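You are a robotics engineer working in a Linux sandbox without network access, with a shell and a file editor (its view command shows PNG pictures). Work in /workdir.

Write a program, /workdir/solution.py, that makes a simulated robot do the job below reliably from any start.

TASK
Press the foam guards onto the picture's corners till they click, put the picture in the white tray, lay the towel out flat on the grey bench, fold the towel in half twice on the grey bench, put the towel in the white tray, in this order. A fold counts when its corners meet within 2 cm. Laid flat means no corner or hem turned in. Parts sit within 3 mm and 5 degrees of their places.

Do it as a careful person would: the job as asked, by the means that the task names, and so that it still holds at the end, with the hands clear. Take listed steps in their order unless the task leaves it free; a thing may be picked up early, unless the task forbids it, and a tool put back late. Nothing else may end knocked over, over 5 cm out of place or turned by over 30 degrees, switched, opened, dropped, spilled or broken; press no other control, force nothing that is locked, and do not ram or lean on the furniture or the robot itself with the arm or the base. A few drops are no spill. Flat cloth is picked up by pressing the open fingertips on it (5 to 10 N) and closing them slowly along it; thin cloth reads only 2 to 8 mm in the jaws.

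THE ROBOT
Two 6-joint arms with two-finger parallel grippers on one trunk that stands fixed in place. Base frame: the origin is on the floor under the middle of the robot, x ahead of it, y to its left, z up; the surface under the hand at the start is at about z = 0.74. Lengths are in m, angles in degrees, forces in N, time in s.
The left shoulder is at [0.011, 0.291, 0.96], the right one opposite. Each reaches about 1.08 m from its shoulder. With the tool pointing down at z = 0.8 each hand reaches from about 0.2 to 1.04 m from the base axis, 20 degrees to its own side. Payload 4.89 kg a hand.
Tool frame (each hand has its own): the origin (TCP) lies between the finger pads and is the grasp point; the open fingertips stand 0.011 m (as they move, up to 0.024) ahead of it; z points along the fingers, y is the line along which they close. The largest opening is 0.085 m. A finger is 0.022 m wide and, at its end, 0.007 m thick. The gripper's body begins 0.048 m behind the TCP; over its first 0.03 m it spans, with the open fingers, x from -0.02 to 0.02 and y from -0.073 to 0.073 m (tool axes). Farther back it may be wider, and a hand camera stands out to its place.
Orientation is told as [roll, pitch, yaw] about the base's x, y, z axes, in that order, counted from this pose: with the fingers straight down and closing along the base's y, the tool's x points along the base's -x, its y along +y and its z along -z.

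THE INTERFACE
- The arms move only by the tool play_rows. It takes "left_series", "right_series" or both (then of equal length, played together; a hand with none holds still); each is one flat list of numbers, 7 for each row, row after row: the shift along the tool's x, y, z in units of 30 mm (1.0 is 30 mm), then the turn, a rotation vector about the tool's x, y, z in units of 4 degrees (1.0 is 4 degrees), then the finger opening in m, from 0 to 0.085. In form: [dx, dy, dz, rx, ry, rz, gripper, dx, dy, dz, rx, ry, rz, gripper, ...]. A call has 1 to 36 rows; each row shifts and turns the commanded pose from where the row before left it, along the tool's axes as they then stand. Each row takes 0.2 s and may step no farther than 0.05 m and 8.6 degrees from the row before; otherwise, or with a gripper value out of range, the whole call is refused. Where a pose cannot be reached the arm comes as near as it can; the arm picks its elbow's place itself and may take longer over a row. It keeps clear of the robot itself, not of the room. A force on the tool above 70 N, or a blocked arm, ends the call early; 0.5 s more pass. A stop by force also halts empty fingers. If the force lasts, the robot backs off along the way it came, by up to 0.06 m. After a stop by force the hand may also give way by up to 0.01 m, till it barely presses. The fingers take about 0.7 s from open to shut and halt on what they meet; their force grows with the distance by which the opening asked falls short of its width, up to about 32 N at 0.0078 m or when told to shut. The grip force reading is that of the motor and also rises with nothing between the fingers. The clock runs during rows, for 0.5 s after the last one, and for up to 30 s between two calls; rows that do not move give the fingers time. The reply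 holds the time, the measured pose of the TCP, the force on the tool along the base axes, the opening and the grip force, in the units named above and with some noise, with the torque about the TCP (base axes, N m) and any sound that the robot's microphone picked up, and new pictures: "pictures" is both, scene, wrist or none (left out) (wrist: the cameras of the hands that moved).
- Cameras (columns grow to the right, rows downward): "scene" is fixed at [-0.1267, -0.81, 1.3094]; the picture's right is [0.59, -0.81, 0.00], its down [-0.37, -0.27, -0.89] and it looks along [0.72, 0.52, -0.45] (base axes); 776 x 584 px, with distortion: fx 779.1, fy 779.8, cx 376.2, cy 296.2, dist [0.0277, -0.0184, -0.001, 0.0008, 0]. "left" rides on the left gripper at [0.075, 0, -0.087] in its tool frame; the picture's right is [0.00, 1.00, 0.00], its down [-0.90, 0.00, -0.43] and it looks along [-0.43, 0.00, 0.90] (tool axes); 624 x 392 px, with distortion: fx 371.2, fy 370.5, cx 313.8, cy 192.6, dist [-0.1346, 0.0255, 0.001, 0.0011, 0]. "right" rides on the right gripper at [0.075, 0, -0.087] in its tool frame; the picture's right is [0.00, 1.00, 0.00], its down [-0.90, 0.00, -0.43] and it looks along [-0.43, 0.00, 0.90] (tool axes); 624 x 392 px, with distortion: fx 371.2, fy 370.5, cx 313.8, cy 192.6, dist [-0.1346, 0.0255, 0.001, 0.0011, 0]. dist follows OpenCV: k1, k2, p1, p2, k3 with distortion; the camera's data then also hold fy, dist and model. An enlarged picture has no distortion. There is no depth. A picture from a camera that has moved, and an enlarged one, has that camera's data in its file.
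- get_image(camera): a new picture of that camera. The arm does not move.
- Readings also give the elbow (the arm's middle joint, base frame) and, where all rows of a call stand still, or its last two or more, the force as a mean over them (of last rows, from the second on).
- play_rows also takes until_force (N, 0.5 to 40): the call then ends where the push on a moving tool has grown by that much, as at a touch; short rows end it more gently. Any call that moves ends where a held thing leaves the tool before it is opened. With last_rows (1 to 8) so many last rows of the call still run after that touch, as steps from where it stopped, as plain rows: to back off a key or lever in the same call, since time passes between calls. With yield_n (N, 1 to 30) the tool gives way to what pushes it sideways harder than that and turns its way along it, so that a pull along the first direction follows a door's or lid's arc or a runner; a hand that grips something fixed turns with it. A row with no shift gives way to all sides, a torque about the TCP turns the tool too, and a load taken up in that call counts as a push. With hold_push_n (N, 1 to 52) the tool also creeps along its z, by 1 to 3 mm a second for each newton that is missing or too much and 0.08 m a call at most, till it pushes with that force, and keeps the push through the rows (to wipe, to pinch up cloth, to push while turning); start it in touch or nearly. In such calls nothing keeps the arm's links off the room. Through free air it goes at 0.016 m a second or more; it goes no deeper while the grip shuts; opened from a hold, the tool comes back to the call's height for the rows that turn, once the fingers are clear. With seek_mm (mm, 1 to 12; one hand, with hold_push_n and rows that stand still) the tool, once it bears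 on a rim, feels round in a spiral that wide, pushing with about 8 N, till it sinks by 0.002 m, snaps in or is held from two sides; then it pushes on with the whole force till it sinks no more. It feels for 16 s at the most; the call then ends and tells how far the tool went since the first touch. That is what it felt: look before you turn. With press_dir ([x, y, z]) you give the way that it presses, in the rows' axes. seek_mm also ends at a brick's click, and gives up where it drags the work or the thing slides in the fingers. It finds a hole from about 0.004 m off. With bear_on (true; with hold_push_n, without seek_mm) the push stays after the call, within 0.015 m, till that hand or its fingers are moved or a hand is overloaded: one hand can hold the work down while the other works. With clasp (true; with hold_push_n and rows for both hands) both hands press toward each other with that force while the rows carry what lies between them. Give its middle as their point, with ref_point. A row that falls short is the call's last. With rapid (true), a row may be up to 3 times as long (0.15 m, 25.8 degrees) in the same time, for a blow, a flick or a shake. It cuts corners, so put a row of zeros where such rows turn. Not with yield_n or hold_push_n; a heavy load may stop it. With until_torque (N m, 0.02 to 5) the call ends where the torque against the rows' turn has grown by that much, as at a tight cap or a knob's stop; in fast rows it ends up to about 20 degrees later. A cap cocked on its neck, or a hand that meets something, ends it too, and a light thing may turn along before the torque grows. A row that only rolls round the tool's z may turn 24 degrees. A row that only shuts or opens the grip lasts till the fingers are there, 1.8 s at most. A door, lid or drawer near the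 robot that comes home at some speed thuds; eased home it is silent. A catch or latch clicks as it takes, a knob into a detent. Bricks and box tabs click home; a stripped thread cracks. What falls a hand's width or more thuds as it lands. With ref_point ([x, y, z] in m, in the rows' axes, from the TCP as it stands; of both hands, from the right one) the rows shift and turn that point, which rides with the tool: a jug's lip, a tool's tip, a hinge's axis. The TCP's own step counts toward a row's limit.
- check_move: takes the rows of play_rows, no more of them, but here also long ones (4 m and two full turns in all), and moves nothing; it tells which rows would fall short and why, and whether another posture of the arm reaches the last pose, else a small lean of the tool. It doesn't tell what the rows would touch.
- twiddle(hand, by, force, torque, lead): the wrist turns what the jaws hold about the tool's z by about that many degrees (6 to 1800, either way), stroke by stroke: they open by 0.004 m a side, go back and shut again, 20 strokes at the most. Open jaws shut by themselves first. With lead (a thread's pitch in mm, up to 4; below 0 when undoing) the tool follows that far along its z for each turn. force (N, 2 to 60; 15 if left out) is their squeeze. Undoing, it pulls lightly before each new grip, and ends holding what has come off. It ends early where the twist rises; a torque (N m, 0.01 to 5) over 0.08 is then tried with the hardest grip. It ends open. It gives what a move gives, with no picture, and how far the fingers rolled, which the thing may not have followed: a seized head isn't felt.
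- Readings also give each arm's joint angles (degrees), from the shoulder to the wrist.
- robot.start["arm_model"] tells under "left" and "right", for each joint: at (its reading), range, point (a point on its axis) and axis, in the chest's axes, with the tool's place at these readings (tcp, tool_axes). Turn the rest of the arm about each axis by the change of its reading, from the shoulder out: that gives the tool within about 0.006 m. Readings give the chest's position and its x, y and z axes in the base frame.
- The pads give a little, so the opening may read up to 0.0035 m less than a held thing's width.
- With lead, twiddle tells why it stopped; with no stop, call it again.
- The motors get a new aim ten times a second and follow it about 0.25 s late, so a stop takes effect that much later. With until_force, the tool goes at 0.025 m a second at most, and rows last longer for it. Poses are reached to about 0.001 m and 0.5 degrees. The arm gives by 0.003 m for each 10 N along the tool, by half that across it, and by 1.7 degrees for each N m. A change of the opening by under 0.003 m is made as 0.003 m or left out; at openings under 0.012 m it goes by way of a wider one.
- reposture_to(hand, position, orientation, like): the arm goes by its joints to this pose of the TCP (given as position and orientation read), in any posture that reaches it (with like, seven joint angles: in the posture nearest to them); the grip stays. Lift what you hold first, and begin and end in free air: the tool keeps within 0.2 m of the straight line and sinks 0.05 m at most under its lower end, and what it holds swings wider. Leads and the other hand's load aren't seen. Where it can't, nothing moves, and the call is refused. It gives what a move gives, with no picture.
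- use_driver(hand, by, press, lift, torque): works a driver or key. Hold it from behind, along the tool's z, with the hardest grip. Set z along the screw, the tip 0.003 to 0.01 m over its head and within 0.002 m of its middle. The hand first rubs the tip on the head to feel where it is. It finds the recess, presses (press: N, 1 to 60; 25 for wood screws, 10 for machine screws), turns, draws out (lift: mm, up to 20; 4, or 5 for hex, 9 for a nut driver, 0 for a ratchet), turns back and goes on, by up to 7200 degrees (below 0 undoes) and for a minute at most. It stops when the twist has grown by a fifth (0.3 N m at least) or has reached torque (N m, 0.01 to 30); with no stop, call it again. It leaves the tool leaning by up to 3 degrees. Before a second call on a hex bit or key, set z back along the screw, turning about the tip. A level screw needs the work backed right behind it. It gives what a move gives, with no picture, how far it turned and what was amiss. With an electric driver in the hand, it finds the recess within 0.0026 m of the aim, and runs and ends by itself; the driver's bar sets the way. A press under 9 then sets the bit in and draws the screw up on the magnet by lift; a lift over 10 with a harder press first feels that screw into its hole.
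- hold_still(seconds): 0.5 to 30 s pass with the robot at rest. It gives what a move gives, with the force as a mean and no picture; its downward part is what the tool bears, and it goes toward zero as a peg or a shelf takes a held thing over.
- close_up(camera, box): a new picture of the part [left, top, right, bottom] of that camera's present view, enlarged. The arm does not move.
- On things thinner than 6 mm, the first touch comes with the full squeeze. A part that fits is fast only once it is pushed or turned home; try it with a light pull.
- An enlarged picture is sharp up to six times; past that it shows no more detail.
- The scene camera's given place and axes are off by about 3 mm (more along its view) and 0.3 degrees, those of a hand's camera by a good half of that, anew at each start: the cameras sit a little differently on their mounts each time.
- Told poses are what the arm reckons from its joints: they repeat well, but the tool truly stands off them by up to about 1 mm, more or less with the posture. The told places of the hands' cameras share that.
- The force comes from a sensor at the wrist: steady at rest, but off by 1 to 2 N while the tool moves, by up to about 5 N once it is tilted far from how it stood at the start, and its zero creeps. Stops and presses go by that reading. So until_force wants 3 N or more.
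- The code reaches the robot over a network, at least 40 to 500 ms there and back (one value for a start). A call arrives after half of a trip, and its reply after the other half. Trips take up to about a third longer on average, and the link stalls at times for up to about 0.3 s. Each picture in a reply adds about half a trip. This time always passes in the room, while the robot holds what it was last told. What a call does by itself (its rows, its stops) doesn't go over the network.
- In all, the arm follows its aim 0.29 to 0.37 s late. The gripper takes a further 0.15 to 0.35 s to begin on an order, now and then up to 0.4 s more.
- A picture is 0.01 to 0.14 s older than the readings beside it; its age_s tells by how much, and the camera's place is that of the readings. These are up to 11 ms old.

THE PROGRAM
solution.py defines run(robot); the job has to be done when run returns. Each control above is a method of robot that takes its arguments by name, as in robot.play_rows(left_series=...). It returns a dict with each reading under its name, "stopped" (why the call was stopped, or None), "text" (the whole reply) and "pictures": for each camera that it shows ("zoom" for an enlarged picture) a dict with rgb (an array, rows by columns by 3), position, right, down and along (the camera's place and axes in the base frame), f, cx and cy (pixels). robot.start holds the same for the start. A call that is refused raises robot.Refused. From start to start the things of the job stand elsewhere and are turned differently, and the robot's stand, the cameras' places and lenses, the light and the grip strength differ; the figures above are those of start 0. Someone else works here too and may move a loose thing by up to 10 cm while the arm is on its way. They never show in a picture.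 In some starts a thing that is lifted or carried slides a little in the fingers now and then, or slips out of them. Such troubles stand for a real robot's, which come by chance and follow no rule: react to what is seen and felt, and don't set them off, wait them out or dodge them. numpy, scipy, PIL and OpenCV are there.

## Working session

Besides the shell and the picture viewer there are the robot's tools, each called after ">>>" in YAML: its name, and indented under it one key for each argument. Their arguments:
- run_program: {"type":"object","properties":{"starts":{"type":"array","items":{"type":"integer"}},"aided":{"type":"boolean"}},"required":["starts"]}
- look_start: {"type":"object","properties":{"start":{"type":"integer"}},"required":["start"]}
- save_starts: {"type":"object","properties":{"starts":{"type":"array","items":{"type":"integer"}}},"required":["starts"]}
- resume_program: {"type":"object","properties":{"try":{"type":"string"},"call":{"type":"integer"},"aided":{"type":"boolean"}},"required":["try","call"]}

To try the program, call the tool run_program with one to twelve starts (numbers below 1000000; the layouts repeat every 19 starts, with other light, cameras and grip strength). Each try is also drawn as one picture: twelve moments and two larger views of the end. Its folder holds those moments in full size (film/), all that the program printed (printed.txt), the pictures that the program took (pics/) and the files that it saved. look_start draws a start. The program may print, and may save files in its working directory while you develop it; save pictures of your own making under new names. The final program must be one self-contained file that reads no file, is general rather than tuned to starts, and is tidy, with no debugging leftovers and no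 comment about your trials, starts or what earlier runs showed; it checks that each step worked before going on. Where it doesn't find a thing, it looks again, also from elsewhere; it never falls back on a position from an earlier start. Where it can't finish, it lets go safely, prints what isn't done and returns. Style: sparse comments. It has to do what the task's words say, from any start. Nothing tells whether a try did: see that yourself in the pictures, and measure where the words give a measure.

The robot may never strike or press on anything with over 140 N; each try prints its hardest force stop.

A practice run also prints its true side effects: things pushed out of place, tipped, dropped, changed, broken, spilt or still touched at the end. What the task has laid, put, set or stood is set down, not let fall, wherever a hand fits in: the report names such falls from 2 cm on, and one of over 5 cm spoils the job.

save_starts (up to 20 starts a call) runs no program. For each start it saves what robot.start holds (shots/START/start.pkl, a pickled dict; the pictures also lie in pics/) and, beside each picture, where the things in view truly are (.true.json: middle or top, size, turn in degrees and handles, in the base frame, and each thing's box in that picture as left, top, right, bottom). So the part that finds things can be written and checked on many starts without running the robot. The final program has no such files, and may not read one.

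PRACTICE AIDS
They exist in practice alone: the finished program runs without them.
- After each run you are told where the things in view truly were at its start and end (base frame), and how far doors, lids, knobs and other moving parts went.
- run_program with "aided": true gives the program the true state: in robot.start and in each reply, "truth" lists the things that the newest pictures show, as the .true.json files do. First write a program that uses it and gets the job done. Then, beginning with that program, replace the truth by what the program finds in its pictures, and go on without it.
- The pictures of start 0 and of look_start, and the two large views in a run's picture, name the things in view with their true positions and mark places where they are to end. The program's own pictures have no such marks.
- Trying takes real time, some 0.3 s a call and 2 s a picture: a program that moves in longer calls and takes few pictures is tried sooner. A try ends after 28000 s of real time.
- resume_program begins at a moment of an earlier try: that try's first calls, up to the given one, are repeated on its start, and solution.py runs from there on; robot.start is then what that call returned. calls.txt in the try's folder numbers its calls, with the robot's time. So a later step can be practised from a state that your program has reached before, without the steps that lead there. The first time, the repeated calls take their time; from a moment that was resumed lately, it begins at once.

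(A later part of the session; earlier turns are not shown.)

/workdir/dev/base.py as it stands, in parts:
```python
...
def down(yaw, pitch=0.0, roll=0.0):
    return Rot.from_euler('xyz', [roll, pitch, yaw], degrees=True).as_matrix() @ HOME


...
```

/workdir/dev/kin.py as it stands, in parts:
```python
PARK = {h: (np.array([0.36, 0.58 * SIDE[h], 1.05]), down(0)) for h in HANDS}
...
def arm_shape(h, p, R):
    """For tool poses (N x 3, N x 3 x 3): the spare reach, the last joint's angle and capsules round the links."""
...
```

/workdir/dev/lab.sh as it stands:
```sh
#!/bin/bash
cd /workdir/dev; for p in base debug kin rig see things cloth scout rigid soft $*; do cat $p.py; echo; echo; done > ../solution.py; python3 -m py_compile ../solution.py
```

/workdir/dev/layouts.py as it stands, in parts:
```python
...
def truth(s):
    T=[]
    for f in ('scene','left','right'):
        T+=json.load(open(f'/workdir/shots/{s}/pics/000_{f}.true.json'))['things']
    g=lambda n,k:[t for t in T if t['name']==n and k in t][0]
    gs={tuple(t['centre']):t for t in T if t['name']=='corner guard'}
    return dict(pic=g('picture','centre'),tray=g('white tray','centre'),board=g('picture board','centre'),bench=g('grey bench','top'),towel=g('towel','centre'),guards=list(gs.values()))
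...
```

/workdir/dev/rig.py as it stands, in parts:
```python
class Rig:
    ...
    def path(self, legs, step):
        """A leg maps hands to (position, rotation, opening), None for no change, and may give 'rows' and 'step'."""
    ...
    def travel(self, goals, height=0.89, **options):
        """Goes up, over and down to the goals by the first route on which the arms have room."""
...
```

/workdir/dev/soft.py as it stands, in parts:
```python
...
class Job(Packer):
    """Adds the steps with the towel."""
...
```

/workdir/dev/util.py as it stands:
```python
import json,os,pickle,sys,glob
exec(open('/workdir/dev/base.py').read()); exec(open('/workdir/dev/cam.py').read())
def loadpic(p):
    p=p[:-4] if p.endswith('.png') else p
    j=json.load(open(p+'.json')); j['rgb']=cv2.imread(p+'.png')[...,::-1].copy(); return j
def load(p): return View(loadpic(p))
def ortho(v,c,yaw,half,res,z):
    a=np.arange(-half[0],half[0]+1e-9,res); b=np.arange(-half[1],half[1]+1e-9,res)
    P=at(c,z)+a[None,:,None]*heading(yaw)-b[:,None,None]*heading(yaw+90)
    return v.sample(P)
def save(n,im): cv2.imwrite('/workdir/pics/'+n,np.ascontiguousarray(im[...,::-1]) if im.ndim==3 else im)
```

View /workdir/pics/m.png

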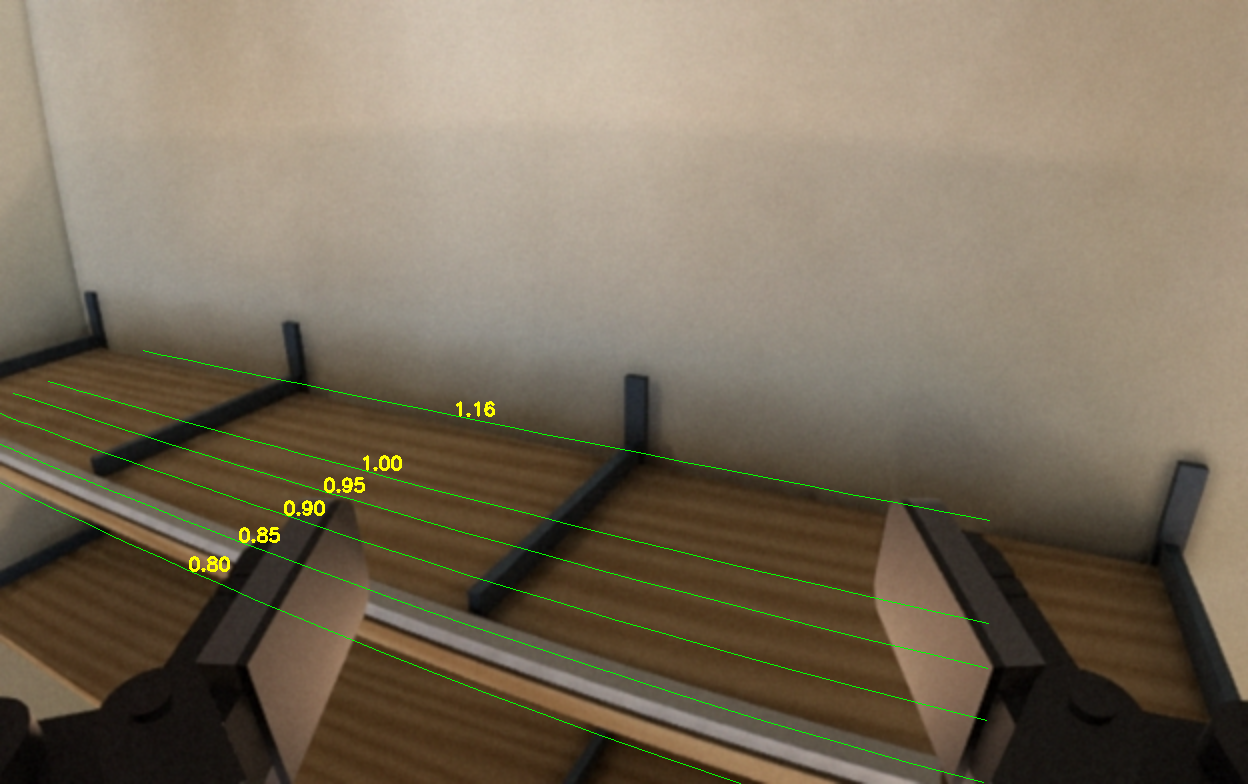

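```bash
cd /workdir && sed 's/ | hardest press[^|]*//; /! [0-9]* hardest/d' runs/025_start15/log.txt | cut -c1-250 | sed -n 10,70p; cat dev/kcheck.py
```

```text
 102.6 mount left 13 [-0.1  0.6  0.4 -3.7 -0.5 -0.1] rms 0.16 ['(-0.3 1.9 -1.2)', '(0.1 1.2 0.3)', '(-0.3 2.3 -0.3)', '(-0.4 1.5 0.2)']
 108.2 guard agree 0.90 (-0.5 1.8 -0.7)
 115.0  grip 0.0376 4.8 [-0.3 -0.4  1.5]
 118.5  over 0 0.0376 4.8 agree 0.86 0.91 (-0.5 1.6 -1.5) (1.3 1.1 0.0) off [ 0.8 -1.5  1.6]
 120.3  over 0 0.0376 4.5 agree 0.84 0.85 (-0.7 2.1 -1.0) (1.1 1.3 0.1) off [-0.1 -0.8  0.1]
 122.1  over 0 0.0376 4.7 agree 0.86 0.91 (-0.3 2.1 -0.8) (1.2 1.2 0.2) off [-0.3 -0.   0. ]
 123.9  over 0 0.0376 5.1 agree 0.86 0.92 (-0.1 1.5 -0.9) (1.4 0.9 0.2) off [0.7 0.2 0.1]
 125.7  over 0 0.0376 4.9 agree 0.86 0.91 (-0.4 2.0 -1.4) (1.2 1.1 0.1) off [-0.4  0.1 -0.6]
 148.9 guard agree 0.90 (0.1 1.4 -0.9)
 155.8  grip 0.0381 4.1 [-0.4 -0.3  0. ]
 160.4  over 1 0.0473 24.8 agree 0.83 0.64 (0.1 1.2 -0.8) (4.1 1.0 0.5) off [ 2.2 -0.6  1.3]
 162.2  over 1 0.0476 24.9 agree 0.83 0.63 (0.1 0.6 -0.2) (4.0 1.0 0.5) off [ 0.1  0.1 -0.3]
 165.2  in 1.1 [ 0.1 -0.5  1.2]
 174.8   ! 58 the left tool went since the first touch: [-0.0031, -0.0013, -0.0079]| stopped in row 3 (left hand): it sank and bears again, or is held from two sides; the commanded pose is now
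 174.8  seek 9.3 [ 0.  -0.8  2.1]
 183.1   ! 62 heard: snap
 183.1  press -1.4 True [-7.  -1.1 34.5]
 188.0 guard agree 0.83 (0.3 1.7 -0.5)
 194.8  grip 0.0381 3.7 [-0.4 -0.4 -0.1]
 201.7  over 2 0.0473 25.2 agree 0.68 0.94 (-1.2 -0.4 -0.1) (-1.0 0.6 0.4) off [-2.2 -1.6 -0.5]
 203.6  over 2 0.0476 25.0 agree 0.69 0.95 (-0.7 -1.0 0.1) (-0.8 0.3 0.4) off [-0.4 -0.3  0.3]
 206.6  in 0.5 [-0.1 -0.4 -0.6]
 225.0   ! 73 the left tool went since the first touch: [-0.0027, 0.0006, -0.0004]
 225.0  seek 11.0 [-8.2  1.3  7.9]
 233.1   ! 77 heard: snap
 233.1  press -1.1 True [-8.5 -0.8 35.1]
 240.1 guard agree 0.90 (-0.2 1.1 0.2)
 247.5  grip 0.0381 4.3 [-0.7 -0.9 -0.4]
 250.8  over 0 0.0473 25.0 agree 0.93 0.92 (0.5 0.8 0.2) (1.5 1.3 -0.3) off [-1.4  1.9  0.5]
 252.7  over 0 0.0476 24.7 agree 1.00 0.87 (-0.2 0.4 -0.2) (1.3 1.2 -0.2) off [-0.8 -0.   0. ]
 255.6  in 0.8 [ 0.5 -1.2  1. ]
 261.4   ! 88 the left tool went since the first touch: [-0.0035, 0.0, -0.0084]| stopped in row 3 (left hand): it sank and bears again, or is held from two sides; the commanded pose is now the
 261.4  seek 10.8 [-0.8 -1.2  4.7]
 269.9   ! 92 heard: snap
 269.9  press -1.1 True [-9.6  1.7 35.1]
 272.7 guard agree 0.90 (0.1 1.5 0.0)
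 279.4  grip 0.0376 4.9 [-0.5 -0.4  0.3]
 287.0   ! 99 left hand out of reach, approached as far as the arm can: row 33 (row 33: the arm would meet the robot's body; short by 0.005 m and 8.0 degrees)
 288.1  over 3 0.0376 4.7 agree 0.48 0.92 (-3.9 24.0 30.7) (1.9 0.1 0.1) off [ 2.9 -0.   1.4]
 312.9 guard agree 0.90 (0.4 0.7 0.1)
 320.7  grip 0.0381 4.3 [-0.8 -0.9  0.9]
 328.3   ! 112 left hand out of reach, approached as far as the arm can: row 33 (row 33: the arm would meet the robot's body; short by 0.004 m and 6.0 degrees)
 329.4  over 3 0.0381 4.5 agree 0.46 0.89 (-3.8 22.8 27.1) (2.0 0.2 0.1) off [2.9 0.2 3. ]
 354.6 guard agree 0.89 (-0.3 1.1 0.3)
 361.6  grip 0.0381 4.3 [-0.5 -0.9  0.7]
 369.1   ! 125 left hand out of reach, approached as far as the arm can: row 33 (row 33: the arm would meet the robot's body; short by 0.003 m and 5.0 degrees)
 370.3  over 3 0.0381 4.6 agree 0.31 0.88 (-3.4 22.2 26.2) (2.2 0.1 0.1) off [ 2.7 -0.2  2.9]
 395.1 guard agree 0.87 (0.1 0.9 -0.5)
 402.2  grip 0.0381 4.1 [-0.2 -1.  -0.4]
 409.8   ! 138 left hand out of reach, approached as far as the arm can: row 33 (row 33: the arm would meet the robot's body; short by 0.002 m and 3.0 degrees)
 410.9  over 3 0.0381 4.3 agree 0.36 0.89 (-2.5 21.0 26.8) (2.2 -0.0 0.1) off [ 1.7 -0.1  0.2]
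 435.8 guard agree 0.90 (-0.3 1.2 -0.4)
 442.9  grip 0.0381 4.3 [-0.8 -0.9 -0.1]
 450.4   ! 151 left hand out of reach, approached as far as the arm can: row 33 (row 33: the arm would meet the robot's body; short by 0.005 m and 8.0 degrees)
 451.6  over 3 0.0381 4.6 agree 0.56 0.84 (-3.9 26.1 31.5) (2.0 0.1 0.1) off [ 3.9 -0.1  2.6]
 453.4  over 3 0.0381 4.1 agree 0.55 0.89 (-7.3 24.9 28.4) (1.9 -0.3 0.0) off [ 1.3 -0.2  2.6]
 455.2  over 3 0.0381 4.2 agree 0.53 0.90 (-7.1 25.7 26.5) (2.3 -0.3 -0.0) off [-0.4  0.   2.5]
 457.1  over 3 0.0381 3.8 agree 0.50 0.88 (-6.7 25.8 23.6) (2.1 -0.0 -0.0) off [-1.   0.2  2.4]
 458.9  over 3 0.0381 3.8 agree 0.45 0.88 (-6.6 24.1 21.2) (2.4 0.0 -0.1) off [-1.8 -0.   2.8]
exec(open('/workdir/dev/util.py').read()); exec(open('/workdir/dev/kin.py').read()); exec(open('/workdir/dev/exp.py').read())
def chk(poses):
    L={};s=''
    for h,(p,R,*_) in poses.items():
        sp,roll,l=arm_shape(h,p[None],R[None]); L[h]=l
        own=min(capsule_gap(a,b)[0] for a in l[:2] for b in l[4:])
        low=min(min(a[0][0,2],a[1][0,2])-a[2] for a in l[3:9])
        s+=f'{h[0]} sp {sp[0]:.3f} roll {roll[0]:4.0f} own {own:.3f} low {low-0.74:.3f} | '
    if len(L)==2: s+='gap %.3f'%min(capsule_gap(a,b)[0] for a in L['left'] for b in L['right'])
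    return s
if __name__=='__main__':
  X=np.array([1.,0,0])
  for yc in (-0.08,):
    for name,yaw,pts in (('d=-x',180,[(0.80,-30),(0.80,0),(0.75,-30),(0.5,60),(0.45,60),(0.5,45)]),('d=+x',0,[(0.45,30),(0.45,45),(0.75,-45),(0.75,-60),(0.70,-60)])):
        for x,a in pts:
            print(name,x,a,chk({h:tipat([x,yc+SIDE[h]*0.085,0.76],tilt(down(yaw),X,a)) for h in HANDS}))
    for x,z,a in ((0.87,1.17,45),(0.92,1.17,45),(0.8,1.17,30),(0.7,1.17,0),(0.4,0.75,0),(0.35,0.75,0),(0.3,0.75,0)):
        print('flat',x,z,a,chk({h:tipat([x,yc+SIDE[h]*0.11,z],tilt(down(0),X,a)) for h in HANDS}))
    for y in (0.1,-0.05,-0.2):
      for near in HANDS:
        print('fold1',y,near,chk({h:tipat([0.62+(-0.135 if h==near else 0.135),y,0.76],down(0)) for h in HANDS}))
```

```bash
cd /workdir && python3 - <<'E'
import json
L=[json.loads(l) for l in open('runs/025_start9/truth.jsonl')]
for l in L:
    if 55<l['t']<160:
        print(l['t'],l['n'],[(t['centre'],t['yaw'],t.get('tilt')) for t in l['truth'] if t['name']=='corner guard'])
E
sed -n 18,60p runs/025_start9/calls.txt | tr '\n' ';'
```

```text
56.5 17 [([0.772, 0.137, 0.763], 95.0, 0), ([0.696, 0.13, 0.763], 95.0, 0), ([0.763, 0.237, 0.763], 95.0, 0), ([0.687, 0.23, 0.763], 95.0, 0)]
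59.5 18 [([0.772, 0.137, 0.763], 95.0, 0), ([0.696, 0.13, 0.763], 95.0, 0), ([0.763, 0.237, 0.763], 95.0, 0), ([0.687, 0.23, 0.763], 95.0, 0)]
60.6 19 [([0.772, 0.137, 0.763], 95.0, 0), ([0.696, 0.13, 0.763], 95.0, 0), ([0.763, 0.237, 0.763], 95.0, 0), ([0.687, 0.23, 0.763], 95.0, 0)]
62.1 20 [([0.772, 0.137, 0.763], 95.0, 0), ([0.696, 0.13, 0.763], 95.0, 0), ([0.763, 0.237, 0.763], 95.0, 0), ([0.687, 0.23, 0.763], 95.0, 0)]
63.8 21 [([0.772, 0.137, 0.763], 95.0, 0), ([0.696, 0.13, 0.763], 95.0, 0), ([0.763, 0.237, 0.763], 95.0, 0), ([0.687, 0.23, 0.763], 95.0, 0)]
66.2 22 [([0.772, 0.137, 0.764], 95.0, 0), ([0.696, 0.13, 0.763], 95.0, 0), ([0.763, 0.237, 0.763], 95.0, 0), ([0.687, 0.23, 0.763], 95.0, 0)]
67.8 23 [([0.751, 0.134, 0.763], 96.0, 0), ([0.696, 0.13, 0.763], 95.0, 0), ([0.763, 0.237, 0.763], 95.0, 0), ([0.687, 0.23, 0.763], 95.0, 0)]
69.5 24 [([0.751, 0.134, 0.763], 96.0, 0), ([0.696, 0.13, 0.763], 95.0, 0), ([0.763, 0.237, 0.763], 95.0, 0), ([0.687, 0.23, 0.763], 95.0, 0)]
71.2 25 [([0.751, 0.134, 0.763], 96.0, 0), ([0.696, 0.13, 0.763], 95.0, 0), ([0.763, 0.237, 0.763], 95.0, 0), ([0.687, 0.23, 0.763], 95.0, 0)]
75.3 26 [([0.751, 0.134, 0.763], 96.0, 0), ([0.696, 0.13, 0.763], 95.0, 0), ([0.763, 0.237, 0.763], 95.0, 0), ([0.687, 0.23, 0.763], 95.0, 0)]
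77.8 27 [([0.751, 0.134, 0.763], 96.0, 0), ([0.696, 0.13, 0.763], 95.0, 0), ([0.763, 0.237, 0.763], 95.0, 0), ([0.687, 0.23, 0.763], 95.0, 0)]
80.1 28 [([0.751, 0.134, 0.763], 96.0, 0), ([0.696, 0.13, 0.763], 95.0, 0), ([0.763, 0.237, 0.763], 95.0, 0), ([0.687, 0.23, 0.763], 95.0, 0)]
81.1 29 [([0.751, 0.134, 0.763], 96.0, 0), ([0.696, 0.13, 0.763], 95.0, 0), ([0.763, 0.237, 0.763], 95.0, 0), ([0.687, 0.23, 0.763], 95.0, 0)]
82.6 30 [([0.751, 0.134, 0.763], 96.0, 0), ([0.696, 0.13, 0.763], 95.0, 0), ([0.763, 0.237, 0.763], 95.0, 0), ([0.687, 0.23, 0.763], 95.0, 0)]
84.5 31 [([0.751, 0.135, 0.764], 96.0, 0), ([0.696, 0.13, 0.763], 95.0, 0), ([0.763, 0.237, 0.763], 95.0, 0), ([0.687, 0.23, 0.763], 95.0, 0)]
86.8 32 [([0.751, 0.135, 0.763], 96.0, 0), ([0.696, 0.13, 0.763], 95.0, 0), ([0.763, 0.237, 0.763], 95.0, 0), ([0.687, 0.23, 0.763], 95.0, 0)]
87.6 33 [([0.751, 0.135, 0.782], 96.0, 0), ([0.696, 0.13, 0.763], 95.0, 0), ([0.763, 0.237, 0.763], 95.0, 0), ([0.687, 0.23, 0.763], 95.0, 0)]
89.1 34 [([0.751, 0.135, 0.772], 96.0, 0), ([0.696, 0.13, 0.763], 95.0, 0), ([0.763, 0.237, 0.763], 95.0, 0), ([0.687, 0.23, 0.763], 95.0, 0)]
90.2 35 [([0.752, 0.135, 0.764], 96.0, 0), ([0.696, 0.13, 0.763], 95.0, 0), ([0.763, 0.237, 0.763], 95.0, 0), ([0.687, 0.23, 0.763], 95.0, 0)]
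92.1 36 [([0.752, 0.135, 0.763], 96.0, 0), ([0.696, 0.13, 0.763], 95.0, 0), ([0.763, 0.237, 0.763], 95.0, 0), ([0.687, 0.23, 0.763], 95.0, 0)]
93.9 37 [([0.752, 0.135, 0.763], 96.0, 0), ([0.696, 0.13, 0.763], 95.0, 0), ([0.763, 0.237, 0.763], 95.0, 0), ([0.687, 0.23, 0.763], 95.0, 0)]
96.3 38 [([0.752, 0.135, 0.763], 96.0, 0), ([0.696, 0.13, 0.763], 95.0, 0), ([0.763, 0.237, 0.763], 95.0, 0), ([0.687, 0.23, 0.763], 95.0, 0)]
99.0 39 [([0.752, 0.135, 0.763], 96.0, 0), ([0.696, 0.13, 0.763], 95.0, 0), ([0.763, 0.237, 0.763], 95.0, 0), ([0.687, 0.23, 0.763], 95.0, 0)]
101.5 40 [([0.752, 0.135, 0.763], 96.0, 0), ([0.696, 0.13, 0.763], 95.0, 0), ([0.763, 0.237, 0.763], 95.0, 0), ([0.687, 0.23, 0.763], 95.0, 0)]
102.6 41 [([0.752, 0.135, 0.763], 96.0, 0), ([0.696, 0.13, 0.763], 95.0, 0), ([0.763, 0.237, 0.763], 95.0, 0), ([0.687, 0.23, 0.763], 95.0, 0)]
104.0 42 [([0.752, 0.135, 0.763], 96.0, 0), ([0.696, 0.13, 0.763], 95.0, 0), ([0.763, 0.237, 0.763], 95.0, 0), ([0.687, 0.23, 0.763], 95.0, 0)]
106.2 43 [([0.751, 0.137, 0.763], 96.0, 0), ([0.696, 0.13, 0.763], 95.0, 0), ([0.763, 0.237, 0.763], 95.0, 0), ([0.687, 0.23, 0.763], 95.0, 0)]
108.1 44 [([0.751, 0.137, 0.763], 96.0, 0), ([0.696, 0.13, 0.763], 95.0, 0), ([0.763, 0.237, 0.763], 95.0, 0), ([0.687, 0.23, 0.763], 95.0, 0)]
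109.3 45 [([0.751, 0.137, 0.763], 96.0, 0), ([0.696, 0.13, 0.763], 95.0, 0), ([0.763, 0.237, 0.763], 95.0, 0), ([0.687, 0.23, 0.763], 95.0, 0)]
111.1 46 [([0.751, 0.137, 0.763], 96.0, 0), ([0.696, 0.13, 0.763], 95.0, 0), ([0.763, 0.237, 0.763], 95.0, 0), ([0.687, 0.23, 0.763], 95.0, 0)]
112.8 47 [([0.751, 0.137, 0.763], 96.0, 0), ([0.696, 0.13, 0.763], 95.0, 0), ([0.763, 0.237, 0.763], 95.0, 0), ([0.687, 0.23, 0.763], 95.0, 0)]
115.3 48 [([0.751, 0.137, 0.763], 96.0, 0), ([0.696, 0.13, 0.763], 95.0, 0), ([0.763, 0.237, 0.763], 95.0, 0), ([0.687, 0.23, 0.763], 95.0, 0)]
118.3 49 [([0.751, 0.137, 0.763], 96.0, 0), ([0.696, 0.13, 0.763], 95.0, 0), ([0.763, 0.237, 0.763], 95.0, 0), ([0.687, 0.23, 0.763], 95.0, 0)]
120.8 50 [([0.751, 0.137, 0.763], 96.0, 0), ([0.696, 0.13, 0.763], 95.0, 0), ([0.763, 0.237, 0.763], 95.0, 0), ([0.687, 0.23, 0.763], 95.0, 0)]
121.9 51 [([0.751, 0.137, 0.763], 96.0, 0), ([0.696, 0.13, 0.763], 95.0, 0), ([0.763, 0.237, 0.763], 95.0, 0), ([0.687, 0.23, 0.763], 95.0, 0)]
123.4 52 [([0.751, 0.137, 0.763], 96.0, 0), ([0.696, 0.13, 0.763], 95.0, 0), ([0.763, 0.237, 0.763], 95.0, 0), ([0.687, 0.23, 0.763], 95.0, 0)]
125.5 53 [([0.751, 0.139, 0.764], 96.0, 0), ([0.696, 0.13, 0.763], 95.0, 0), ([0.763, 0.237, 0.763], 95.0, 0), ([0.687, 0.23, 0.763], 95.0, 0)]
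127.7 54 [([0.751, 0.139, 0.763], 95.0, 0), ([0.696, 0.13, 0.763], 95.0, 0), ([0.763, 0.237, 0.763], 95.0, 0), ([0.687, 0.23, 0.763], 95.0, 0)]
129.6 55 [([0.691, 0.126, 0.782], 95.0, 0), ([0.696, 0.13, 0.763], 95.0, 0), ([0.763, 0.237, 0.763], 95.0, 0), ([0.687, 0.23, 0.763], 95.0, 0)]
131.3 56 [([0.691, 0.126, 0.782], 95.0, 0), ([0.696, 0.13, 0.763], 95.0, 0), ([0.763, 0.237, 0.763], 95.0, 0), ([0.687, 0.23, 0.763], 95.0, 0)]
132.8 57 [([0.691, 0.126, 0.782], 95.0, 0), ([0.696, 0.13, 0.763], 95.0, 0), ([0.763, 0.237, 0.763], 95.0, 0), ([0.687, 0.23, 0.763], 95.0, 0)]
135.2 58 [([0.691, 0.126, 0.782], 95.0, 0), ([0.696, 0.13, 0.763], 95.0, 0), ([0.763, 0.237, 0.763], 95.0, 0), ([0.687, 0.23, 0.763], 95.0, 0)]
138.2 59 [([0.691, 0.126, 0.782], 95.0, 0), ([0.696, 0.13, 0.763], 95.0, 0), ([0.763, 0.237, 0.763], 95.0, 0), ([0.687, 0.23, 0.763], 95.0, 0)]
140.5 60 [([0.691, 0.126, 0.782], 95.0, 0), ([0.696, 0.13, 0.763], 95.0, 0), ([0.763, 0.237, 0.763], 95.0, 0), ([0.687, 0.23, 0.763], 95.0, 0)]
146.1 61 [([0.691, 0.126, 0.782], 95.0, 0), ([0.696, 0.13, 0.763], 95.0, 0), ([0.763, 0.237, 0.763], 95.0, 0), ([0.687, 0.23, 0.763], 95.0, 0)]
151.8 62 [([0.691, 0.126, 0.782], 95.0, 0), ([0.696, 0.13, 0.763], 95.0, 0), ([0.763, 0.237, 0.763], 95.0, 0), ([0.687, 0.23, 0.763], 95.0, 0)]
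152.9 63 [([0.691, 0.126, 0.782], 95.0, 0), ([0.696, 0.13, 0.763], 95.0, 0), ([0.763, 0.237, 0.763], 95.0, 0), ([0.687, 0.23, 0.763], 95.0, 0)]
154.4 64 [([0.691, 0.126, 0.782], 95.0, 0), ([0.696, 0.13, 0.763], 95.0, 0), ([0.763, 0.237, 0.763], 95.0, 0), ([0.687, 0.23, 0.763], 95.0, 0)]
156.9 65 [([0.691, 0.126, 0.782], 95.0, 0), ([0.696, 0.13, 0.763], 95.0, 0), ([0.763, 0.238, 0.763], 95.0, 0), ([0.687, 0.23, 0.763], 95.0, 0)]
158.7 66 [([0.691, 0.126, 0.782], 95.0, 0), ([0.696, 0.13, 0.763], 95.0, 0), ([0.763, 0.238, 0.764], 95.0, 0), ([0.687, 0.23, 0.763], 95.0, 0)]
18 59.5 s play_rows;19 60.6 s play_rows;20 62.1 s play_rows;21 63.8 s play_rows;22 66.2 s play_rows;23 67.8 s play_rows;24 69.5 s play_rows;25 71.2 s play_rows;26 75.3 s play_rows;27 77.8 s play_rows;28 80.1 s play_rows;29 81.1 s play_rows;30 82.6 s play_rows;31 84.5 s play_rows;32 86.8 s play_rows;33 87.6 s play_rows;34 89.1 s play_rows;35 90.2 s play_rows;36 92.1 s play_rows;37 93.9 s play_rows;38 96.3 s play_rows;39 99.0 s play_rows;40 101.5 s play_rows;41 102.6 s play_rows;42 104.0 s play_rows;43 106.2 s play_rows;44 108.1 s play_rows;45 109.3 s play_rows;46 111.1 s play_rows;47 112.8 s play_rows;48 115.3 s play_rows;49 118.3 s play_rows;50 120.8 s play_rows;51 121.9 s play_rows;52 123.4 s play_rows;53 125.5 s play_rows;54 127.7 s play_rows;55 129.6 s play_rows;56 131.3 s play_rows;57 132.8 s play_rows;58 135.2 s play_rows;59 138.2 s play_rows;60 140.5 s play_rows;
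```

```bash
cd /workdir && for r in 020 021 022 023 024; do d=$(ls -d runs/${r}_* | head -1); echo "== $r $(ls -d runs/${r}_* | wc -l)"; grep -A14 "def take_guard" $d/solution.py | tail -7 | cut -c1-170; done; cat dev/e15.py dev/e16.py; for s in 0 9; do grep -E "grip|over|!| in |seek|press" runs/024_start$s/log.txt | cut -c1-150; done
```

```text
== 020 2
        self.move(h, (p + 0.018 * UP, R))
        self.move(h, (p,), until_force=5)
        if not self.cut:
            self.move(h, (None, None, 0.04))
            if abs(self.gap(h) - 0.047) < 0.004:
                return guard
        self.move(h, (None, None, 0.062), (p + 0.06 * UP,))
== 021 2
        self.move(h, (p + 0.018 * UP, R))
        self.move(h, (p,), until_force=5)
        if not self.cut:
            self.move(h, (None, None, 0.04))
            log(' grip', self.gap(h), self.last[h + '_finger_force'], self.force(h))  #D
            if self.squeeze(h) > 4:
                return guard
== 022 2
        self.move(h, (p + 0.018 * UP, R))
        self.move(h, (p,), until_force=5)
        if not self.cut:
            self.move(h, (None, None, 0.028))
            log(' grip', self.gap(h), self.last[h + '_finger_force'], self.force(h))  #D
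            if self.squeeze(h) > 8:
                return guard
== 023 12
        self.move(h, (p + 0.018 * UP, R))
        self.move(h, (p,), until_force=5)
        if not self.cut:
            self.move(h, (None, None, 0.028))
            log(' grip', self.gap(h), self.last[h + '_finger_force'], self.force(h))  #D
            if self.squeeze(h) > 8:
                return guard
== 024 2
        self.move(h, (p + 0.018 * UP, R))
        self.move(h, (p,), until_force=5)
        if not self.cut:
            self.move(h, (None, None, 0.05), (p + 0.0005 * UP, None, 0.044), (p + 0.001 * UP, None, 0.04))
            self.move(h, (p + 0.0015 * UP, None, 0.036), (), ())
            log(' grip', self.gap(h), self.last[h + '_finger_force'], self.force(h))  #D
            if self.squeeze(h) > 1.5:
import json
def rect(c,yaw,a,b): return np.array([at(c,0)+i*a/2*heading(yaw)+j*b/2*heading(yaw+90) for i,j in((1,1),(-1,1),(-1,-1),(1,-1))])
def eye(p,z,yaw=0,pitch=25):
    R=down(yaw,pitch); return (at(p,z)-R@np.array([0.075,0,-0.087]),R,OPEN)
def keep(r,tag):
    with open('truth.jsonl','a') as f: f.write(json.dumps({'tag':tag,'t':r['t'],'truth':r['truth']})+'\n')
SEEN={}
def one(r,n,k='centre'):
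    for t in r['truth']:
        SEEN[t['name'],'centre' if 'centre' in t else 'top']=t
        if t['name']=='white tray' and 'top' in t: SEEN['white tray','centre']=dict(t,centre=t['top'])
        if t['name']=='picture': SEEN['picture board','centre']=dict(t,centre=np.array(t['centre'])-0.078*heading(t['yaw']+90))
    return SEEN[n,k]
def run(robot):
    g=Rig(robot); one(robot.start,'picture')
    r=g.go({'left':eye([0.50,0.15],1.30),'right':eye([0.50,-0.42],1.30)},pictures='both'); keep(r,'survey'); log(brief(r,*HANDS))
    B,P,T,bench=one(r,'picture board'),one(r,'picture'),one(r,'white tray'),one(r,'grey bench','top'); W=one(r,'towel'); x0=bench['top'][0]-0.4
    xn=max(0.40,x0+0.035); yc=max(rect(T['centre'],T['yaw'],0.23,0.29)[:,1].max()+0.20,-0.15,0.29-math.sqrt(0.89**2-(xn+0.34)**2))
    dy=max(0,yc+0.20-rect(B['centre'],B['yaw'],0.22,0.34)[:,1].min()); pc=np.array(P['centre']); n=heading(P['yaw']+90)
    dx=0
    while min(apart(pc+k*0.056*n+[dx,dy,0],[0.06,-0.42]) for k in(1,-1))>0.87 and B['centre'][0]+dx>x0+0.09: dx-=0.01
    log('lane',round(xn,3),round(yc,3),'shift',round(dx,3),round(dy,3))
    r=g.go({'left':eye(pc,1.02),'right':eye([T['centre'][0],T['centre'][1]],1.15)},pictures='wrist'); keep(r,'close')
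    G0=[t['centre'] for t in thing(r,'corner guard')]
    p=pc-0.056*n; R=down(wrap(P['yaw'],180))
    g.move('left',(at(p,0.86),R,0.034),(at(p,0.80),)); r=g.move('left',(at(p,0.775),),until_force=4); log(brief(r,'left'))
    r=g.move('left',(g.pos['left']+0.002*UP,),(None,None,0.0)); log(brief(r,'left'))
    r=g.move('left',(g.pos['left']+dy*Y-0.001*UP,),(g.pos['left']+dy*Y+dx*X-0.001*UP,),step=0.02); log(brief(r,'left'))
    g.move('left',(None,None,0.034),(at(g.pos['left'],0.90),))
    r=g.go({'left':eye(np.array(B['centre'])+[dx,dy,0],1.12),'right':eye(np.array(W['centre'])+[0,-0.02,0],1.15)},pictures='both'); keep(r,'pulled'); log(brief(r,*HANDS))
    B1=one(r,'picture board'); log('board',mm(np.array(B1['centre'])-B['centre']-[dx,dy,0]),B1['yaw']-B['yaw'],[(t['foot_top_z'][0],t['tilt']) for t in thing(r,'corner guard')],tw(r))
    C=np.array(one(r,'towel')['own_corners'])
    g.move('right',eye([0.4,-0.5],1.15))
    r=g.move('left',eye(C[2],0.98),pictures='wrist'); keep(r,'c2')
    g.move('left',eye([0.45,0.3],1.15))
    r=g.move('right',eye(C[3],0.98),pictures='wrist'); keep(r,'c3')
KEYS=[0.7138,0.4931,0.6388,0.261,-0.0556,0.2544,0.2633,0.2784,-0.1009,0.8288,-0.0365,1.0026]
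def variant(robot):
    return int(np.argmin(np.abs(np.array(KEYS)-robot.start['pictures']['scene']['position'][0])))
V=[(0,0,0.0),(0,1,0.0),(1,0,0.0),(1,1,0.0),(2,0,0.0),(2,1,0.0),(3,0,0.0),(3,1,0.0),(0,1,0.04),(0,0,0.036),(0,1,0.028),(1,1,0.036)]
def run(robot):
    g=Packer(robot); absorb(robot.start); v=variant(robot); n,side,w=V[v]; log('V',V[v]); h='left'
    G=sorted([np.array([*t['centre'][:2],t['yaw']]) for t in KNOWN['corner guard']],key=lambda p:(round(p[1]*10),-p[0])); P=KNOWN['picture'][0]; F=np.array([*P['centre'][:2],P['yaw']])
    p,R=g.guard_grip(G[n],side,0.7835); g.travel({h:(p+0.03*UP,R,0.062)}); g.move(h,(p,))
    out=[]
    def note(tag): out.append('%s %.0f/%.0f'%(tag,g.gap(h)*1000,g.squeeze(h)))
    g.move(h,(None,None,w)); note('grip'); g.move(h,(p+0.04*UP,)); note('up'); g.move(h,(p+0.07*UP,)); note('high')
    for k in ((1,2,3,0) if v%4<2 else (3,2,1,0)):
        p,R=g.guard_grip(seat(F,k),side,0.8035)
        g.move(h,(at(g.pos[h],0.83),),(at(p,0.83),R)); note('| k%d'%k)
        g.move(h,(p+0.008*UP,)); note('8')
        g.move(h,(p+0.002*UP,),()); note('2')
    log(*out)
  69.0  grip 0.0378 4.7 [ 0.3  0.  -0.4]
  72.1  over 2 0.0474 31.9 agree 0.68 0.77 (-0.7 -0.3 1.4) (-0.7 -0.5 -0.2) off [-0.7  0.5 -0.6]
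  74.8  in 1.2 [ 0.4  0.1 -0.5]
  76.2  over 2 0.0477 31.6 agree 0.64 0.67 (-1.2 -0.2 0.3) (-1.2 -0.6 0.7) off [-0.7 -0.7  0.4]
  78.8  in 7.5 [-0.1  1.7  0.3]
  86.1   ! 32 heard: snap
  86.1  press -1.9 True [-8.8  1.9 36. ]
  94.9  grip 0.0378 5.1 [ 0.  -0.2  0.3]
  99.2  over 1 0.0474 32.1 agree 0.68 0.89 (0.2 1.5 0.0) (-0.3 0.9 0.2) off [ 0.4  0.2 -0.8]
 101.9  in 7.5 [0.1 0.2 0.1]
 109.3   ! 45 heard: snap
 109.3  press -2.0 True [-8.6  2.9 35. ]
 119.7  grip 0.0378 5.1 [ 0.4 -0.1 -0.4]
 124.1  over 3 0.0474 31.7 agree 0.68 0.96 (0.6 -1.2 1.2) (2.2 -1.2 0.0) off [ 2.8 -1.6 -1.2]
 125.6  over 3 0.0477 32.0 agree 0.85 0.96 (0.3 -1.2 1.3) (2.5 -1.3 -0.2) off [ 0.6  0.5 -0.5]
 128.0  in -0.7 [ 0.4 -0.4  1.3]
 129.1  over 3 0.0477 31.6 agree 0.59 0.94 (0.9 -2.0 0.5) (2.4 -1.3 -0.0) off [-1.3 -0.9  0.5]
 131.6  in -0.6 [0.8 0.4 1.3]
 136.8   ! 59 the left tool went since the first touch: [-0.003, -0.0006, -0.0093] | stopped in row 3 (left hand): it sank and bears again, or is held
 136.8  seek 10.3 [0.7 0.  3.7]
 145.2   ! 63 heard: snap
 145.2  press -1.6 True [-7.   2.9 35.7]
 154.4   ! 69 stopped in row 3 (left hand): the held thing left the tool; the commanded pose is now the measured one
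 154.4  grip 0.0429 18.6 [-2.4  0.4  9.8]
 161.0  over 0 0.0474 32.1 agree 0.61 0.94 (0.1 2.6 -1.0) (1.2 1.1 0.1) off [-0.9  0.4  1. ]
 163.4  in -1.2 [0.2 0.  1.4]
 164.6  over 0 0.0477 31.8 agree 0.58 0.94 (-0.5 3.0 0.1) (1.2 1.0 0.0) off [ 0.6 -0.1 -1.1]
 167.1  in -1.0 [-0.4  0.2  0.8]
 168.2  over 0 0.0477 31.8 agree 0.57 0.93 (-0.7 2.9 0.2) (1.3 1.0 -0.0) off [-1.2  0.1 -0.2]
 170.6  in -1.2 [ 0.3 -0.4  1.1]
 175.5   ! 79 the left tool went since the first touch: [-0.0001, -0.001, -0.0095] | stopped in row 3 (left hand): it sank and bears again, or is held
 175.5  seek 9.7 [-0.7  0.6  3.9]
 183.1   ! 83 heard: snap
 183.1  press -1.8 True [-8.6  4.5 36.2]
  71.2  grip 0.0311 15.9 [-3.   0.8  5.2]
  74.4  over 0 0.0473 38.5 agree 1.00 0.68 (-2.0 -0.8 -0.8) (-0.7 2.3 -0.8) off [-0.4  1.1  0. ]
  77.1  in 3.2 [-0.1  0.6  1.9]
  84.3  press 8.2 False [-5.6 -0.2 33.9]
  90.2  press 5.0 False [-5.6  1.8 33.3]
  91.2   ! 34 heard: snap
  96.4  press -1.0 True [-7.9  4.2 35. ]
 106.2  grip 0.0364 5.3 [0.2 0.3 1. ]
 110.5  over 3 0.0473 38.9 agree 0.85 0.91 (-0.1 0.8 0.7) (1.0 1.5 -0.3) off [ 4.5 -2.1 -0.1]
 112.0  over 3 0.0476 38.7 agree 0.85 0.72 (-0.1 1.5 0.8) (1.1 1.5 -0.4) off [-0.7  0.3 -0.2]
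 114.5  in 1.0 [0.  0.2 2.2]
 115.7  over 3 0.0476 39.5 agree 0.85 0.74 (0.5 1.0 0.4) (1.3 1.6 -0.4) off [-0.1 -1.   0.2]
 118.4  in 1.7 [-0.7 -0.2  1.5]
 121.2   ! 51 the left tool went since the first touch: [0.0002, -0.0012, -0.007] | stopped in row 3 (left hand): it sank and bears again, or is held 
 121.2  seek 10.5 [-0.8  0.1  3.9]
 128.5   ! 55 heard: snap
 128.5  press -0.9 True [-8.   4.9 36.5]
 139.0  grip 0.0367 5.9 [0.  0.  0.8]
 143.9  over 1 0.0476 38.7 agree 0.74 0.98 (-0.4 0.5 0.1) (-1.5 0.1 -0.5) off [-2.2 -2.7 -0.6]
 145.5  over 1 0.0476 38.3 agree 0.71 0.88 (-0.5 0.5 1.0) (-1.8 0.2 -0.4) off [-0.4  0.4 -0.5]
 148.2  in 2.2 [0.1 1.3 0.1]
 149.4  over 1 0.0476 38.5 agree 0.75 0.73 (-1.1 -0.1 -0.2) (-2.0 -0.2 -0.6) off [1.1 0.6 0.6]
 152.2  in 7.5 [-0.5  0.1  1.2]
 160.0   ! 72 heard: snap
 160.0  press -1.2 True [-8.2  1.8 34.9]
 166.8   ! 77 stopped in row 3 (left hand): the held thing left the tool; the commanded pose is now the measured one
 168.3  grip 0.0367 5.8 [0.1 0.2 0.8]
 174.9  over 2 0.0473 38.7 agree 0.85 0.93 (0.5 1.6 -0.7) (0.1 0.1 -0.6) off [ 4.  -0.7  0.1]
 176.6  over 2 0.0476 38.4 agree 0.75 0.76 (0.6 0.8 -0.8) (0.4 0.1 -0.7) off [0.3 0.3 0.1]
 179.3  in 1.6 [-0.1  0.7  2.3]
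 180.5  over 2 0.0476 38.8 agree 0.81 0.76 (-0.3 1.2 -0.8) (0.1 0.2 -0.7) off [-0.1 -0.1  0.2]
 183.1  in 1.7 [0.1 0.1 2.6]
 186.4   ! 86 the left tool went since the first touch: [-0.0011, 0.001, -0.0075] | stopped in row 3 (left hand): it sank and bears again, or is held 
 186.4  seek 10.4 [ 0.1 -0.1  3.7]
 194.6   ! 90 heard: snap
 194.6  press -1.2 True [-7.7  1.6 35.4]
```

```bash
cd /workdir && for d in runs/023_*; do cut -c1-260 $d/log.txt | grep -v "^ *0.0 V" | sed "s/^/${d:14} /"; done; for r in 020 021 022; do for d in runs/${r}_*; do echo "== $d"; grep -E "grip|over|!| in |seek|press" $d/log.txt | cut -c1-130 | head -14; done; done; ls -d runs/00[2-6]* runs/00[89]* | tr '\n' ' '
```

```text
104   33.7 grip 28/36 up 28/37 high 28/37 | k1 28/37 8 42/39 2 48/36 | k2 48/37 8 48/37 2 48/37 | k3 48/37 8 48/37 2 48/37 | k0 48/37 8 48/37 2 48/37
123   37.0 grip 28/34 up 28/34 high 28/34 | k3 28/34 8 28/34 2 28/34 | k2 28/34 8 42/36 2 48/34 | k1 48/34 8 48/33 2 48/34 | k0 48/34 8 48/34 2 48/34
142   35.1 grip 28/32 up 28/32 high 28/32 | k3 28/32 8 28/32 2 28/32 | k2 28/32 8 41/33 2 48/32 | k1 48/32 8 48/32 2 48/32 | k0 48/31 8 48/32 2 48/32
161   36.8 grip 41/2 up 41/2 high 41/3 | k1 41/2 8 41/3 2 41/2 | k2 41/2 8 41/2 2 41/2 | k3 41/2 8 41/3 2 41/3 | k0 41/2 8 46/14 2 48/26
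180   34.2 grip 38/5 up 38/5 high 38/5 | k1 38/4 8 38/5 2 38/5 | k2 38/4 8 38/5 2 38/5 | k3 38/4 8 38/4 2 38/5 | k0 38/5 8 48/31 2 48/30
199   34.1 grip 33/12 up 33/11 high 33/12 | k3 33/11 8 33/11 2 33/11 | k2 33/12 8 33/12 2 33/12 | k1 32/12 8 33/11 2 32/11 | k0 32/11 8 44/27 2 48/26
218   35.8 grip 38/5 up 38/4 high 38/4 | k3 38/4 8 44/17 2 48/26 | k2 48/26 8 48/26 2 48/26 | k1 48/27 8 48/27 2 48/27 | k0 48/27 8 48/27 2 48/27
28   38.5 grip 27/40 up 27/40 high 27/39 | k1 27/40 8 27/40 2 27/40 | k2 28/40 8 28/40 2 28/40 | k3 28/40 8 28/40 2 28/40 | k0 28/40 8 41/41 2 48/40
47   35.2 grip 29/25 up 29/26 high 29/26 | k3 29/25 8 47/26 2 48/27 | k2 48/27 8 48/27 2 48/27 | k1 48/27 8 48/27 2 48/27 | k0 48/26 8 48/28 2 48/27
66   35.7 grip 29/23 up 29/23 high 29/22 | k3 29/22 8 47/24 2 48/24 | k2 48/24 8 48/24 2 48/23 | k1 48/24 8 48/24 2 48/24 | k0 48/24 8 48/24 2 48/24
85   38.6 grip 28/31 up 28/32 high 28/31 | k1 28/31 8 48/33 2 48/33 | k2 48/33 8 48/33 2 48/32 | k3 48/32 8 48/33 2 48/33 | k0 48/33 8 48/32 2 48/33
9   34.9 grip 28/39 up 28/39 high 28/39 | k1 28/39 8 28/39 2 28/39 | k2 28/39 8 28/39 2 28/38 | k3 28/39 8 28/39 2 28/39 | k0 28/39 8 41/40 2 47/39
== runs/020_start0
== runs/020_start9
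 136.9   ! 56 stopped in row 1 (left hand): the held thing left the tool; the commanded pose is now the measured one
== runs/021_start0
  70.9  grip 0.0413 3.0 [-0.1 -0.5  1. ]
  83.3  grip 0.0406 2.7 [-0.4 -0.3  0.7]
  96.1  grip 0.0413 2.8 [-0.7  0.2  2.9]
 108.3  grip 0.0406 2.6 [-0.2 -0.2  1.6]
 120.5  grip 0.0413 2.2 [-0.2 -0.5  0.4]
 133.2  grip 0.0413 2.6 [-0.1 -0.1  1.7]
 146.2  grip 0.0406 2.1 [-0.2  0.1  0.3]
 159.1  grip 0.0413 2.2 [-0.3  0.   1.2]
 171.6  grip 0.0413 2.9 [-0.2 -0.6  0.9]
 184.4  grip 0.0406 3.5 [-0.3  0.4  1.1]
 196.9  grip 0.0413 2.6 [ 0.3 -0.6  0.5]
 209.3  grip 0.0406 2.6 [-0.5 -0.1  0.5]
== runs/021_start9
  67.9   ! 21 stopped in row 1 (left hand): the held thing left the tool; the commanded pose is now the measured one
  67.9  grip 0.0409 3.3 [0.2 0.3 0.4]
  80.7  grip 0.0403 0.1 [-0.1 -0.3  0.5]
  94.3   ! 35 stopped in row 1 (left hand): the held thing left the tool; the commanded pose is now the measured one
  94.3  grip 0.0409 3.0 [0.7 0.5 1.4]
 108.0   ! 42 stopped in row 1 (left hand): the held thing left the tool; the commanded pose is now the measured one
 108.0  grip 0.0409 3.6 [0.1 0.3 0.5]
 121.6  grip 0.044 0.8 [-0.2  0.1  0.8]
 135.4   ! 56 stopped in row 1 (left hand): the held thing left the tool; the commanded pose is now the measured one
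 135.4  grip 0.0409 3.0 [0.1 0.3 0.8]
 149.7  grip 0.0395 0.0 [0.5 0.3 0.6]
 162.9  grip 0.0409 2.2 [-0.4  0.1  1.3]
 176.8  grip 0.0409 2.7 [-0.3 -0.2  1.1]
 190.7  grip 0.0409 2.9 [-0.1  0.1  0.7]
== runs/022_start0
  64.2   ! 21 stops so far: 1, the hardest at 70 N | stopped in row 1 (left hand): the force on the tool passed its limit at 70 N 
  64.2  grip 0.0323 12.1 [-0.7  0.   1.1]
  66.5   ! 22 stops so far: 1, the hardest at 70 N
  66.5  over 2 0.032 12.5 agree 0.62 0.79 (-3.5 -0.1 1.4) (-0.3 -0.9 0.8) off [ 1.5 -0.1 -0.6]
  67.5   ! 23 stops so far: 1, the hardest at 70 N
  68.8  in -2.7 [0.4 0.1 0.4]
  70.0   ! 25 stops so far: 1, the hardest at 70 N
  70.0  over 2 0.032 13.1 agree 0.64 0.77 (-3.1 -0.8 0.2) (-0.2 -0.9 0.8) off [0.2 0.5 0.6]
  71.1   ! 26 stops so far: 1, the hardest at 70 N
  72.4  in -2.6 [ 0.4 -0.1  0.9]
  73.5   ! 28 stops so far: 1, the hardest at 70 N
  73.5  over 2 0.032 13.2 agree 0.72 0.76 (-3.0 -0.4 0.8) (-0.2 -0.9 0.8) off [ 0.1  0.2 -0. ]
  74.7   ! 29 stops so far: 1, the hardest at 70 N
  75.9  in -2.6 [ 0.3 -0.5  1.3]
== runs/022_start9
  64.9  grip 0.0311 14.9 [-0.3  0.1  0.6]
  67.1  over 0 0.0311 15.4 agree 0.76 0.66 (-0.9 1.7 0.1) (-1.4 2.4 -0.4) off [-0.7  0.1 -0.5]
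  69.4  in 0.4 [0.  0.1 1.9]
  70.6  over 0 0.0311 15.4 agree 0.76 0.67 (-1.6 2.1 0.6) (-1.6 2.7 -0.5) off [ 0.6  0.9 -0. ]
  73.1  in 0.6 [-0.6 -0.2  1.2]
  74.3  over 0 0.0311 15.1 agree 0.76 0.68 (-1.3 1.4 0.4) (-1.5 2.8 -0.4) off [ 0.6 -1.3  0.3]
  76.8  in 0.8 [-0.1 -0.2  1.2]
  94.2   ! 31 the left tool went since the first touch: [0.0041, 0.0, -0.0003]
  94.2  seek 4.1 [-0.1  3.8  7.7]
 101.4  press 8.9 False [ 2.   8.6 20. ]
 106.8  press 7.6 False [ 1.3  1.3 30.7]
 112.6  press 7.9 False [-5.5 -1.3 33.4]
 138.6  grip 0.0311 13.9 [0.5 0.4 1.2]
 141.3  over 0 0.0311 13.9 agree 0.67 0.02 (-2.2 0.7 -0.1) (38.5 3.8 7.4) off [3.4 0.2 1.4]
runs/002_start0 runs/003_start7 runs/004_start0 runs/004_start7 runs/004_start9 runs/005_start104 runs/005_start123 runs/005_start142 runs/005_start161 runs/005_start180 runs/005_start199 runs/005_start218 runs/005_start28 runs/005_start47 runs/005_start66 runs/005_start85 runs/005_start9 runs/006_start104 runs/006_start123 runs/006_start142 runs/006_start161 runs/006_start180 runs/006_start199 runs/006_start218 runs/006_start28 runs/006_start47 runs/006_start66 runs/006_start85 runs/006_start9 runs/008_start104 runs/008_start123 runs/008_start142 runs/008_start161 runs/008_start180 runs/008_start199 runs/008_start218 runs/008_start28 runs/008_start47 runs/008_start66 runs/008_start85 runs/008_start9 runs/009_start104 runs/009_start123 runs/009_start142 runs/009_start161 runs/009_start180 runs/009_start199 runs/009_start218 runs/009_start28 runs/009_start47 runs/009_start66 runs/009_start85 runs/009_start9 
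```

```bash
cd /workdir && cat > dev/e18.py <<'E'
def run(robot):
    j = Job(robot); h = 'left'
    j.travel({'right': PARK['right'], 'left': (np.array([0.45, 0.2, 0.9]), down(0))})
    out = []
    rng = np.random.default_rng(1)
    for n in range(260):
        p = np.array([rng.uniform(0.18, 0.38), rng.uniform(-0.15, 0.6), rng.choice([0.78, 0.8, 0.86, 0.95, 1.05, 1.15])]); yaw = rng.uniform(-180, 180); pitch = rng.choice([0, 0, 17, 30])
        R = down(yaw, pitch); sp, roll, _ = arm_shape(h, p[None], R[None])
        if abs(roll[0]) > 170: continue
        way = j.path([{h: (np.array([0.45, p[1], p[2]]), R)}, {h: (p,), 'step': 0.015}], 0.045)[h]
        k = len(way) - 1
        way = way if k <= 36 else way[:max(1, 2 * (k - 36)):2][:k - 36] + way[2 * (k - 36):]
        rows = [float(x) for (a, A, _), (b, B, g) in zip(way, way[1:]) for x in (*(A.T @ (b - a) / 0.03), *(Rot.from_matrix(A.T @ B).as_rotvec(degrees=True) / 4), g)]
        try: t = robot.check_move(left_series=rows)['text']
        except robot.Refused as e: t = 'REF ' + str(e)
        out.append((p.tolist(), yaw, float(pitch), [w[0].tolist() for w in way[1:]], t))
    json.dump(out, open('chk.json', 'w'))
E
dev/lab.sh e18
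```

```text
(no output)
```

>>> run_program:
  starts: [15]
  aided: true

```text
start 15: the program ran to its end; ended at 81 s after 243 calls; force stops 0; side effects: none; picture: runs/027_start15/film.png
truly, at the start (base frame, m): corner guard middle [0.329, -0.026, 0.763], turned 3.0 degrees; corner guard middle [0.325, 0.05, 0.763], turned 3.0 degrees; corner guard middle [0.425, 0.056, 0.763], turned 1.0 degrees; picture middle [0.368, 0.18, 0.764], turned 3.0 degrees; towel middle [0.417, -0.109, 0.764], its own corners [[0.39, -0.147, 0.743], [0.498, -0.189, 0.743], [0.403, 0.029, 0.757], [0.276, -0.16, 0.745]], 29% lying open; grey bench top [0.62, -0.17, 0.74], turned -90.0 degrees; picture board middle [0.372, 0.102, 0.749], turned 3.0 degrees; white tray middle [0.398, -0.476, 0.767], turned -92.0 degrees
truly, at the end (base frame, m): corner guard middle [0.329, -0.026, 0.763], turned 3.0 degrees; corner guard middle [0.325, 0.05, 0.763], turned 3.0 degrees; corner guard middle [0.425, 0.056, 0.763], turned 1.0 degrees; picture middle [0.368, 0.18, 0.764], turned 3.0 degrees; white tray top [0.398, -0.476, 0.744], turned -92.0 degrees; towel middle [0.417, -0.109, 0.764], its own corners [[0.39, -0.147, 0.743], [0.498, -0.189, 0.743], [0.403, 0.029, 0.757], [0.276, -0.16, 0.745]], 29% lying open; grey bench top [0.62, -0.17, 0.74], turned -90.0 degrees; picture board middle [0.372, 0.102, 0.749], turned 3.0 degrees; white tray middle [0.398, -0.476, 0.767], turned -92.0 degrees; orange t-shirt middle [0.621, -0.77, 0.772], its own corners (two of the hem, then the upper outer ends) [[0.536, -0.785, 0.742], [0.613, -0.767, 0.741], [0.669, -0.869, 0.741], [0.564, -0.696, 0.741]], the middle of its top edge [0.711, -0.798, 0.742],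 20% lying open
```

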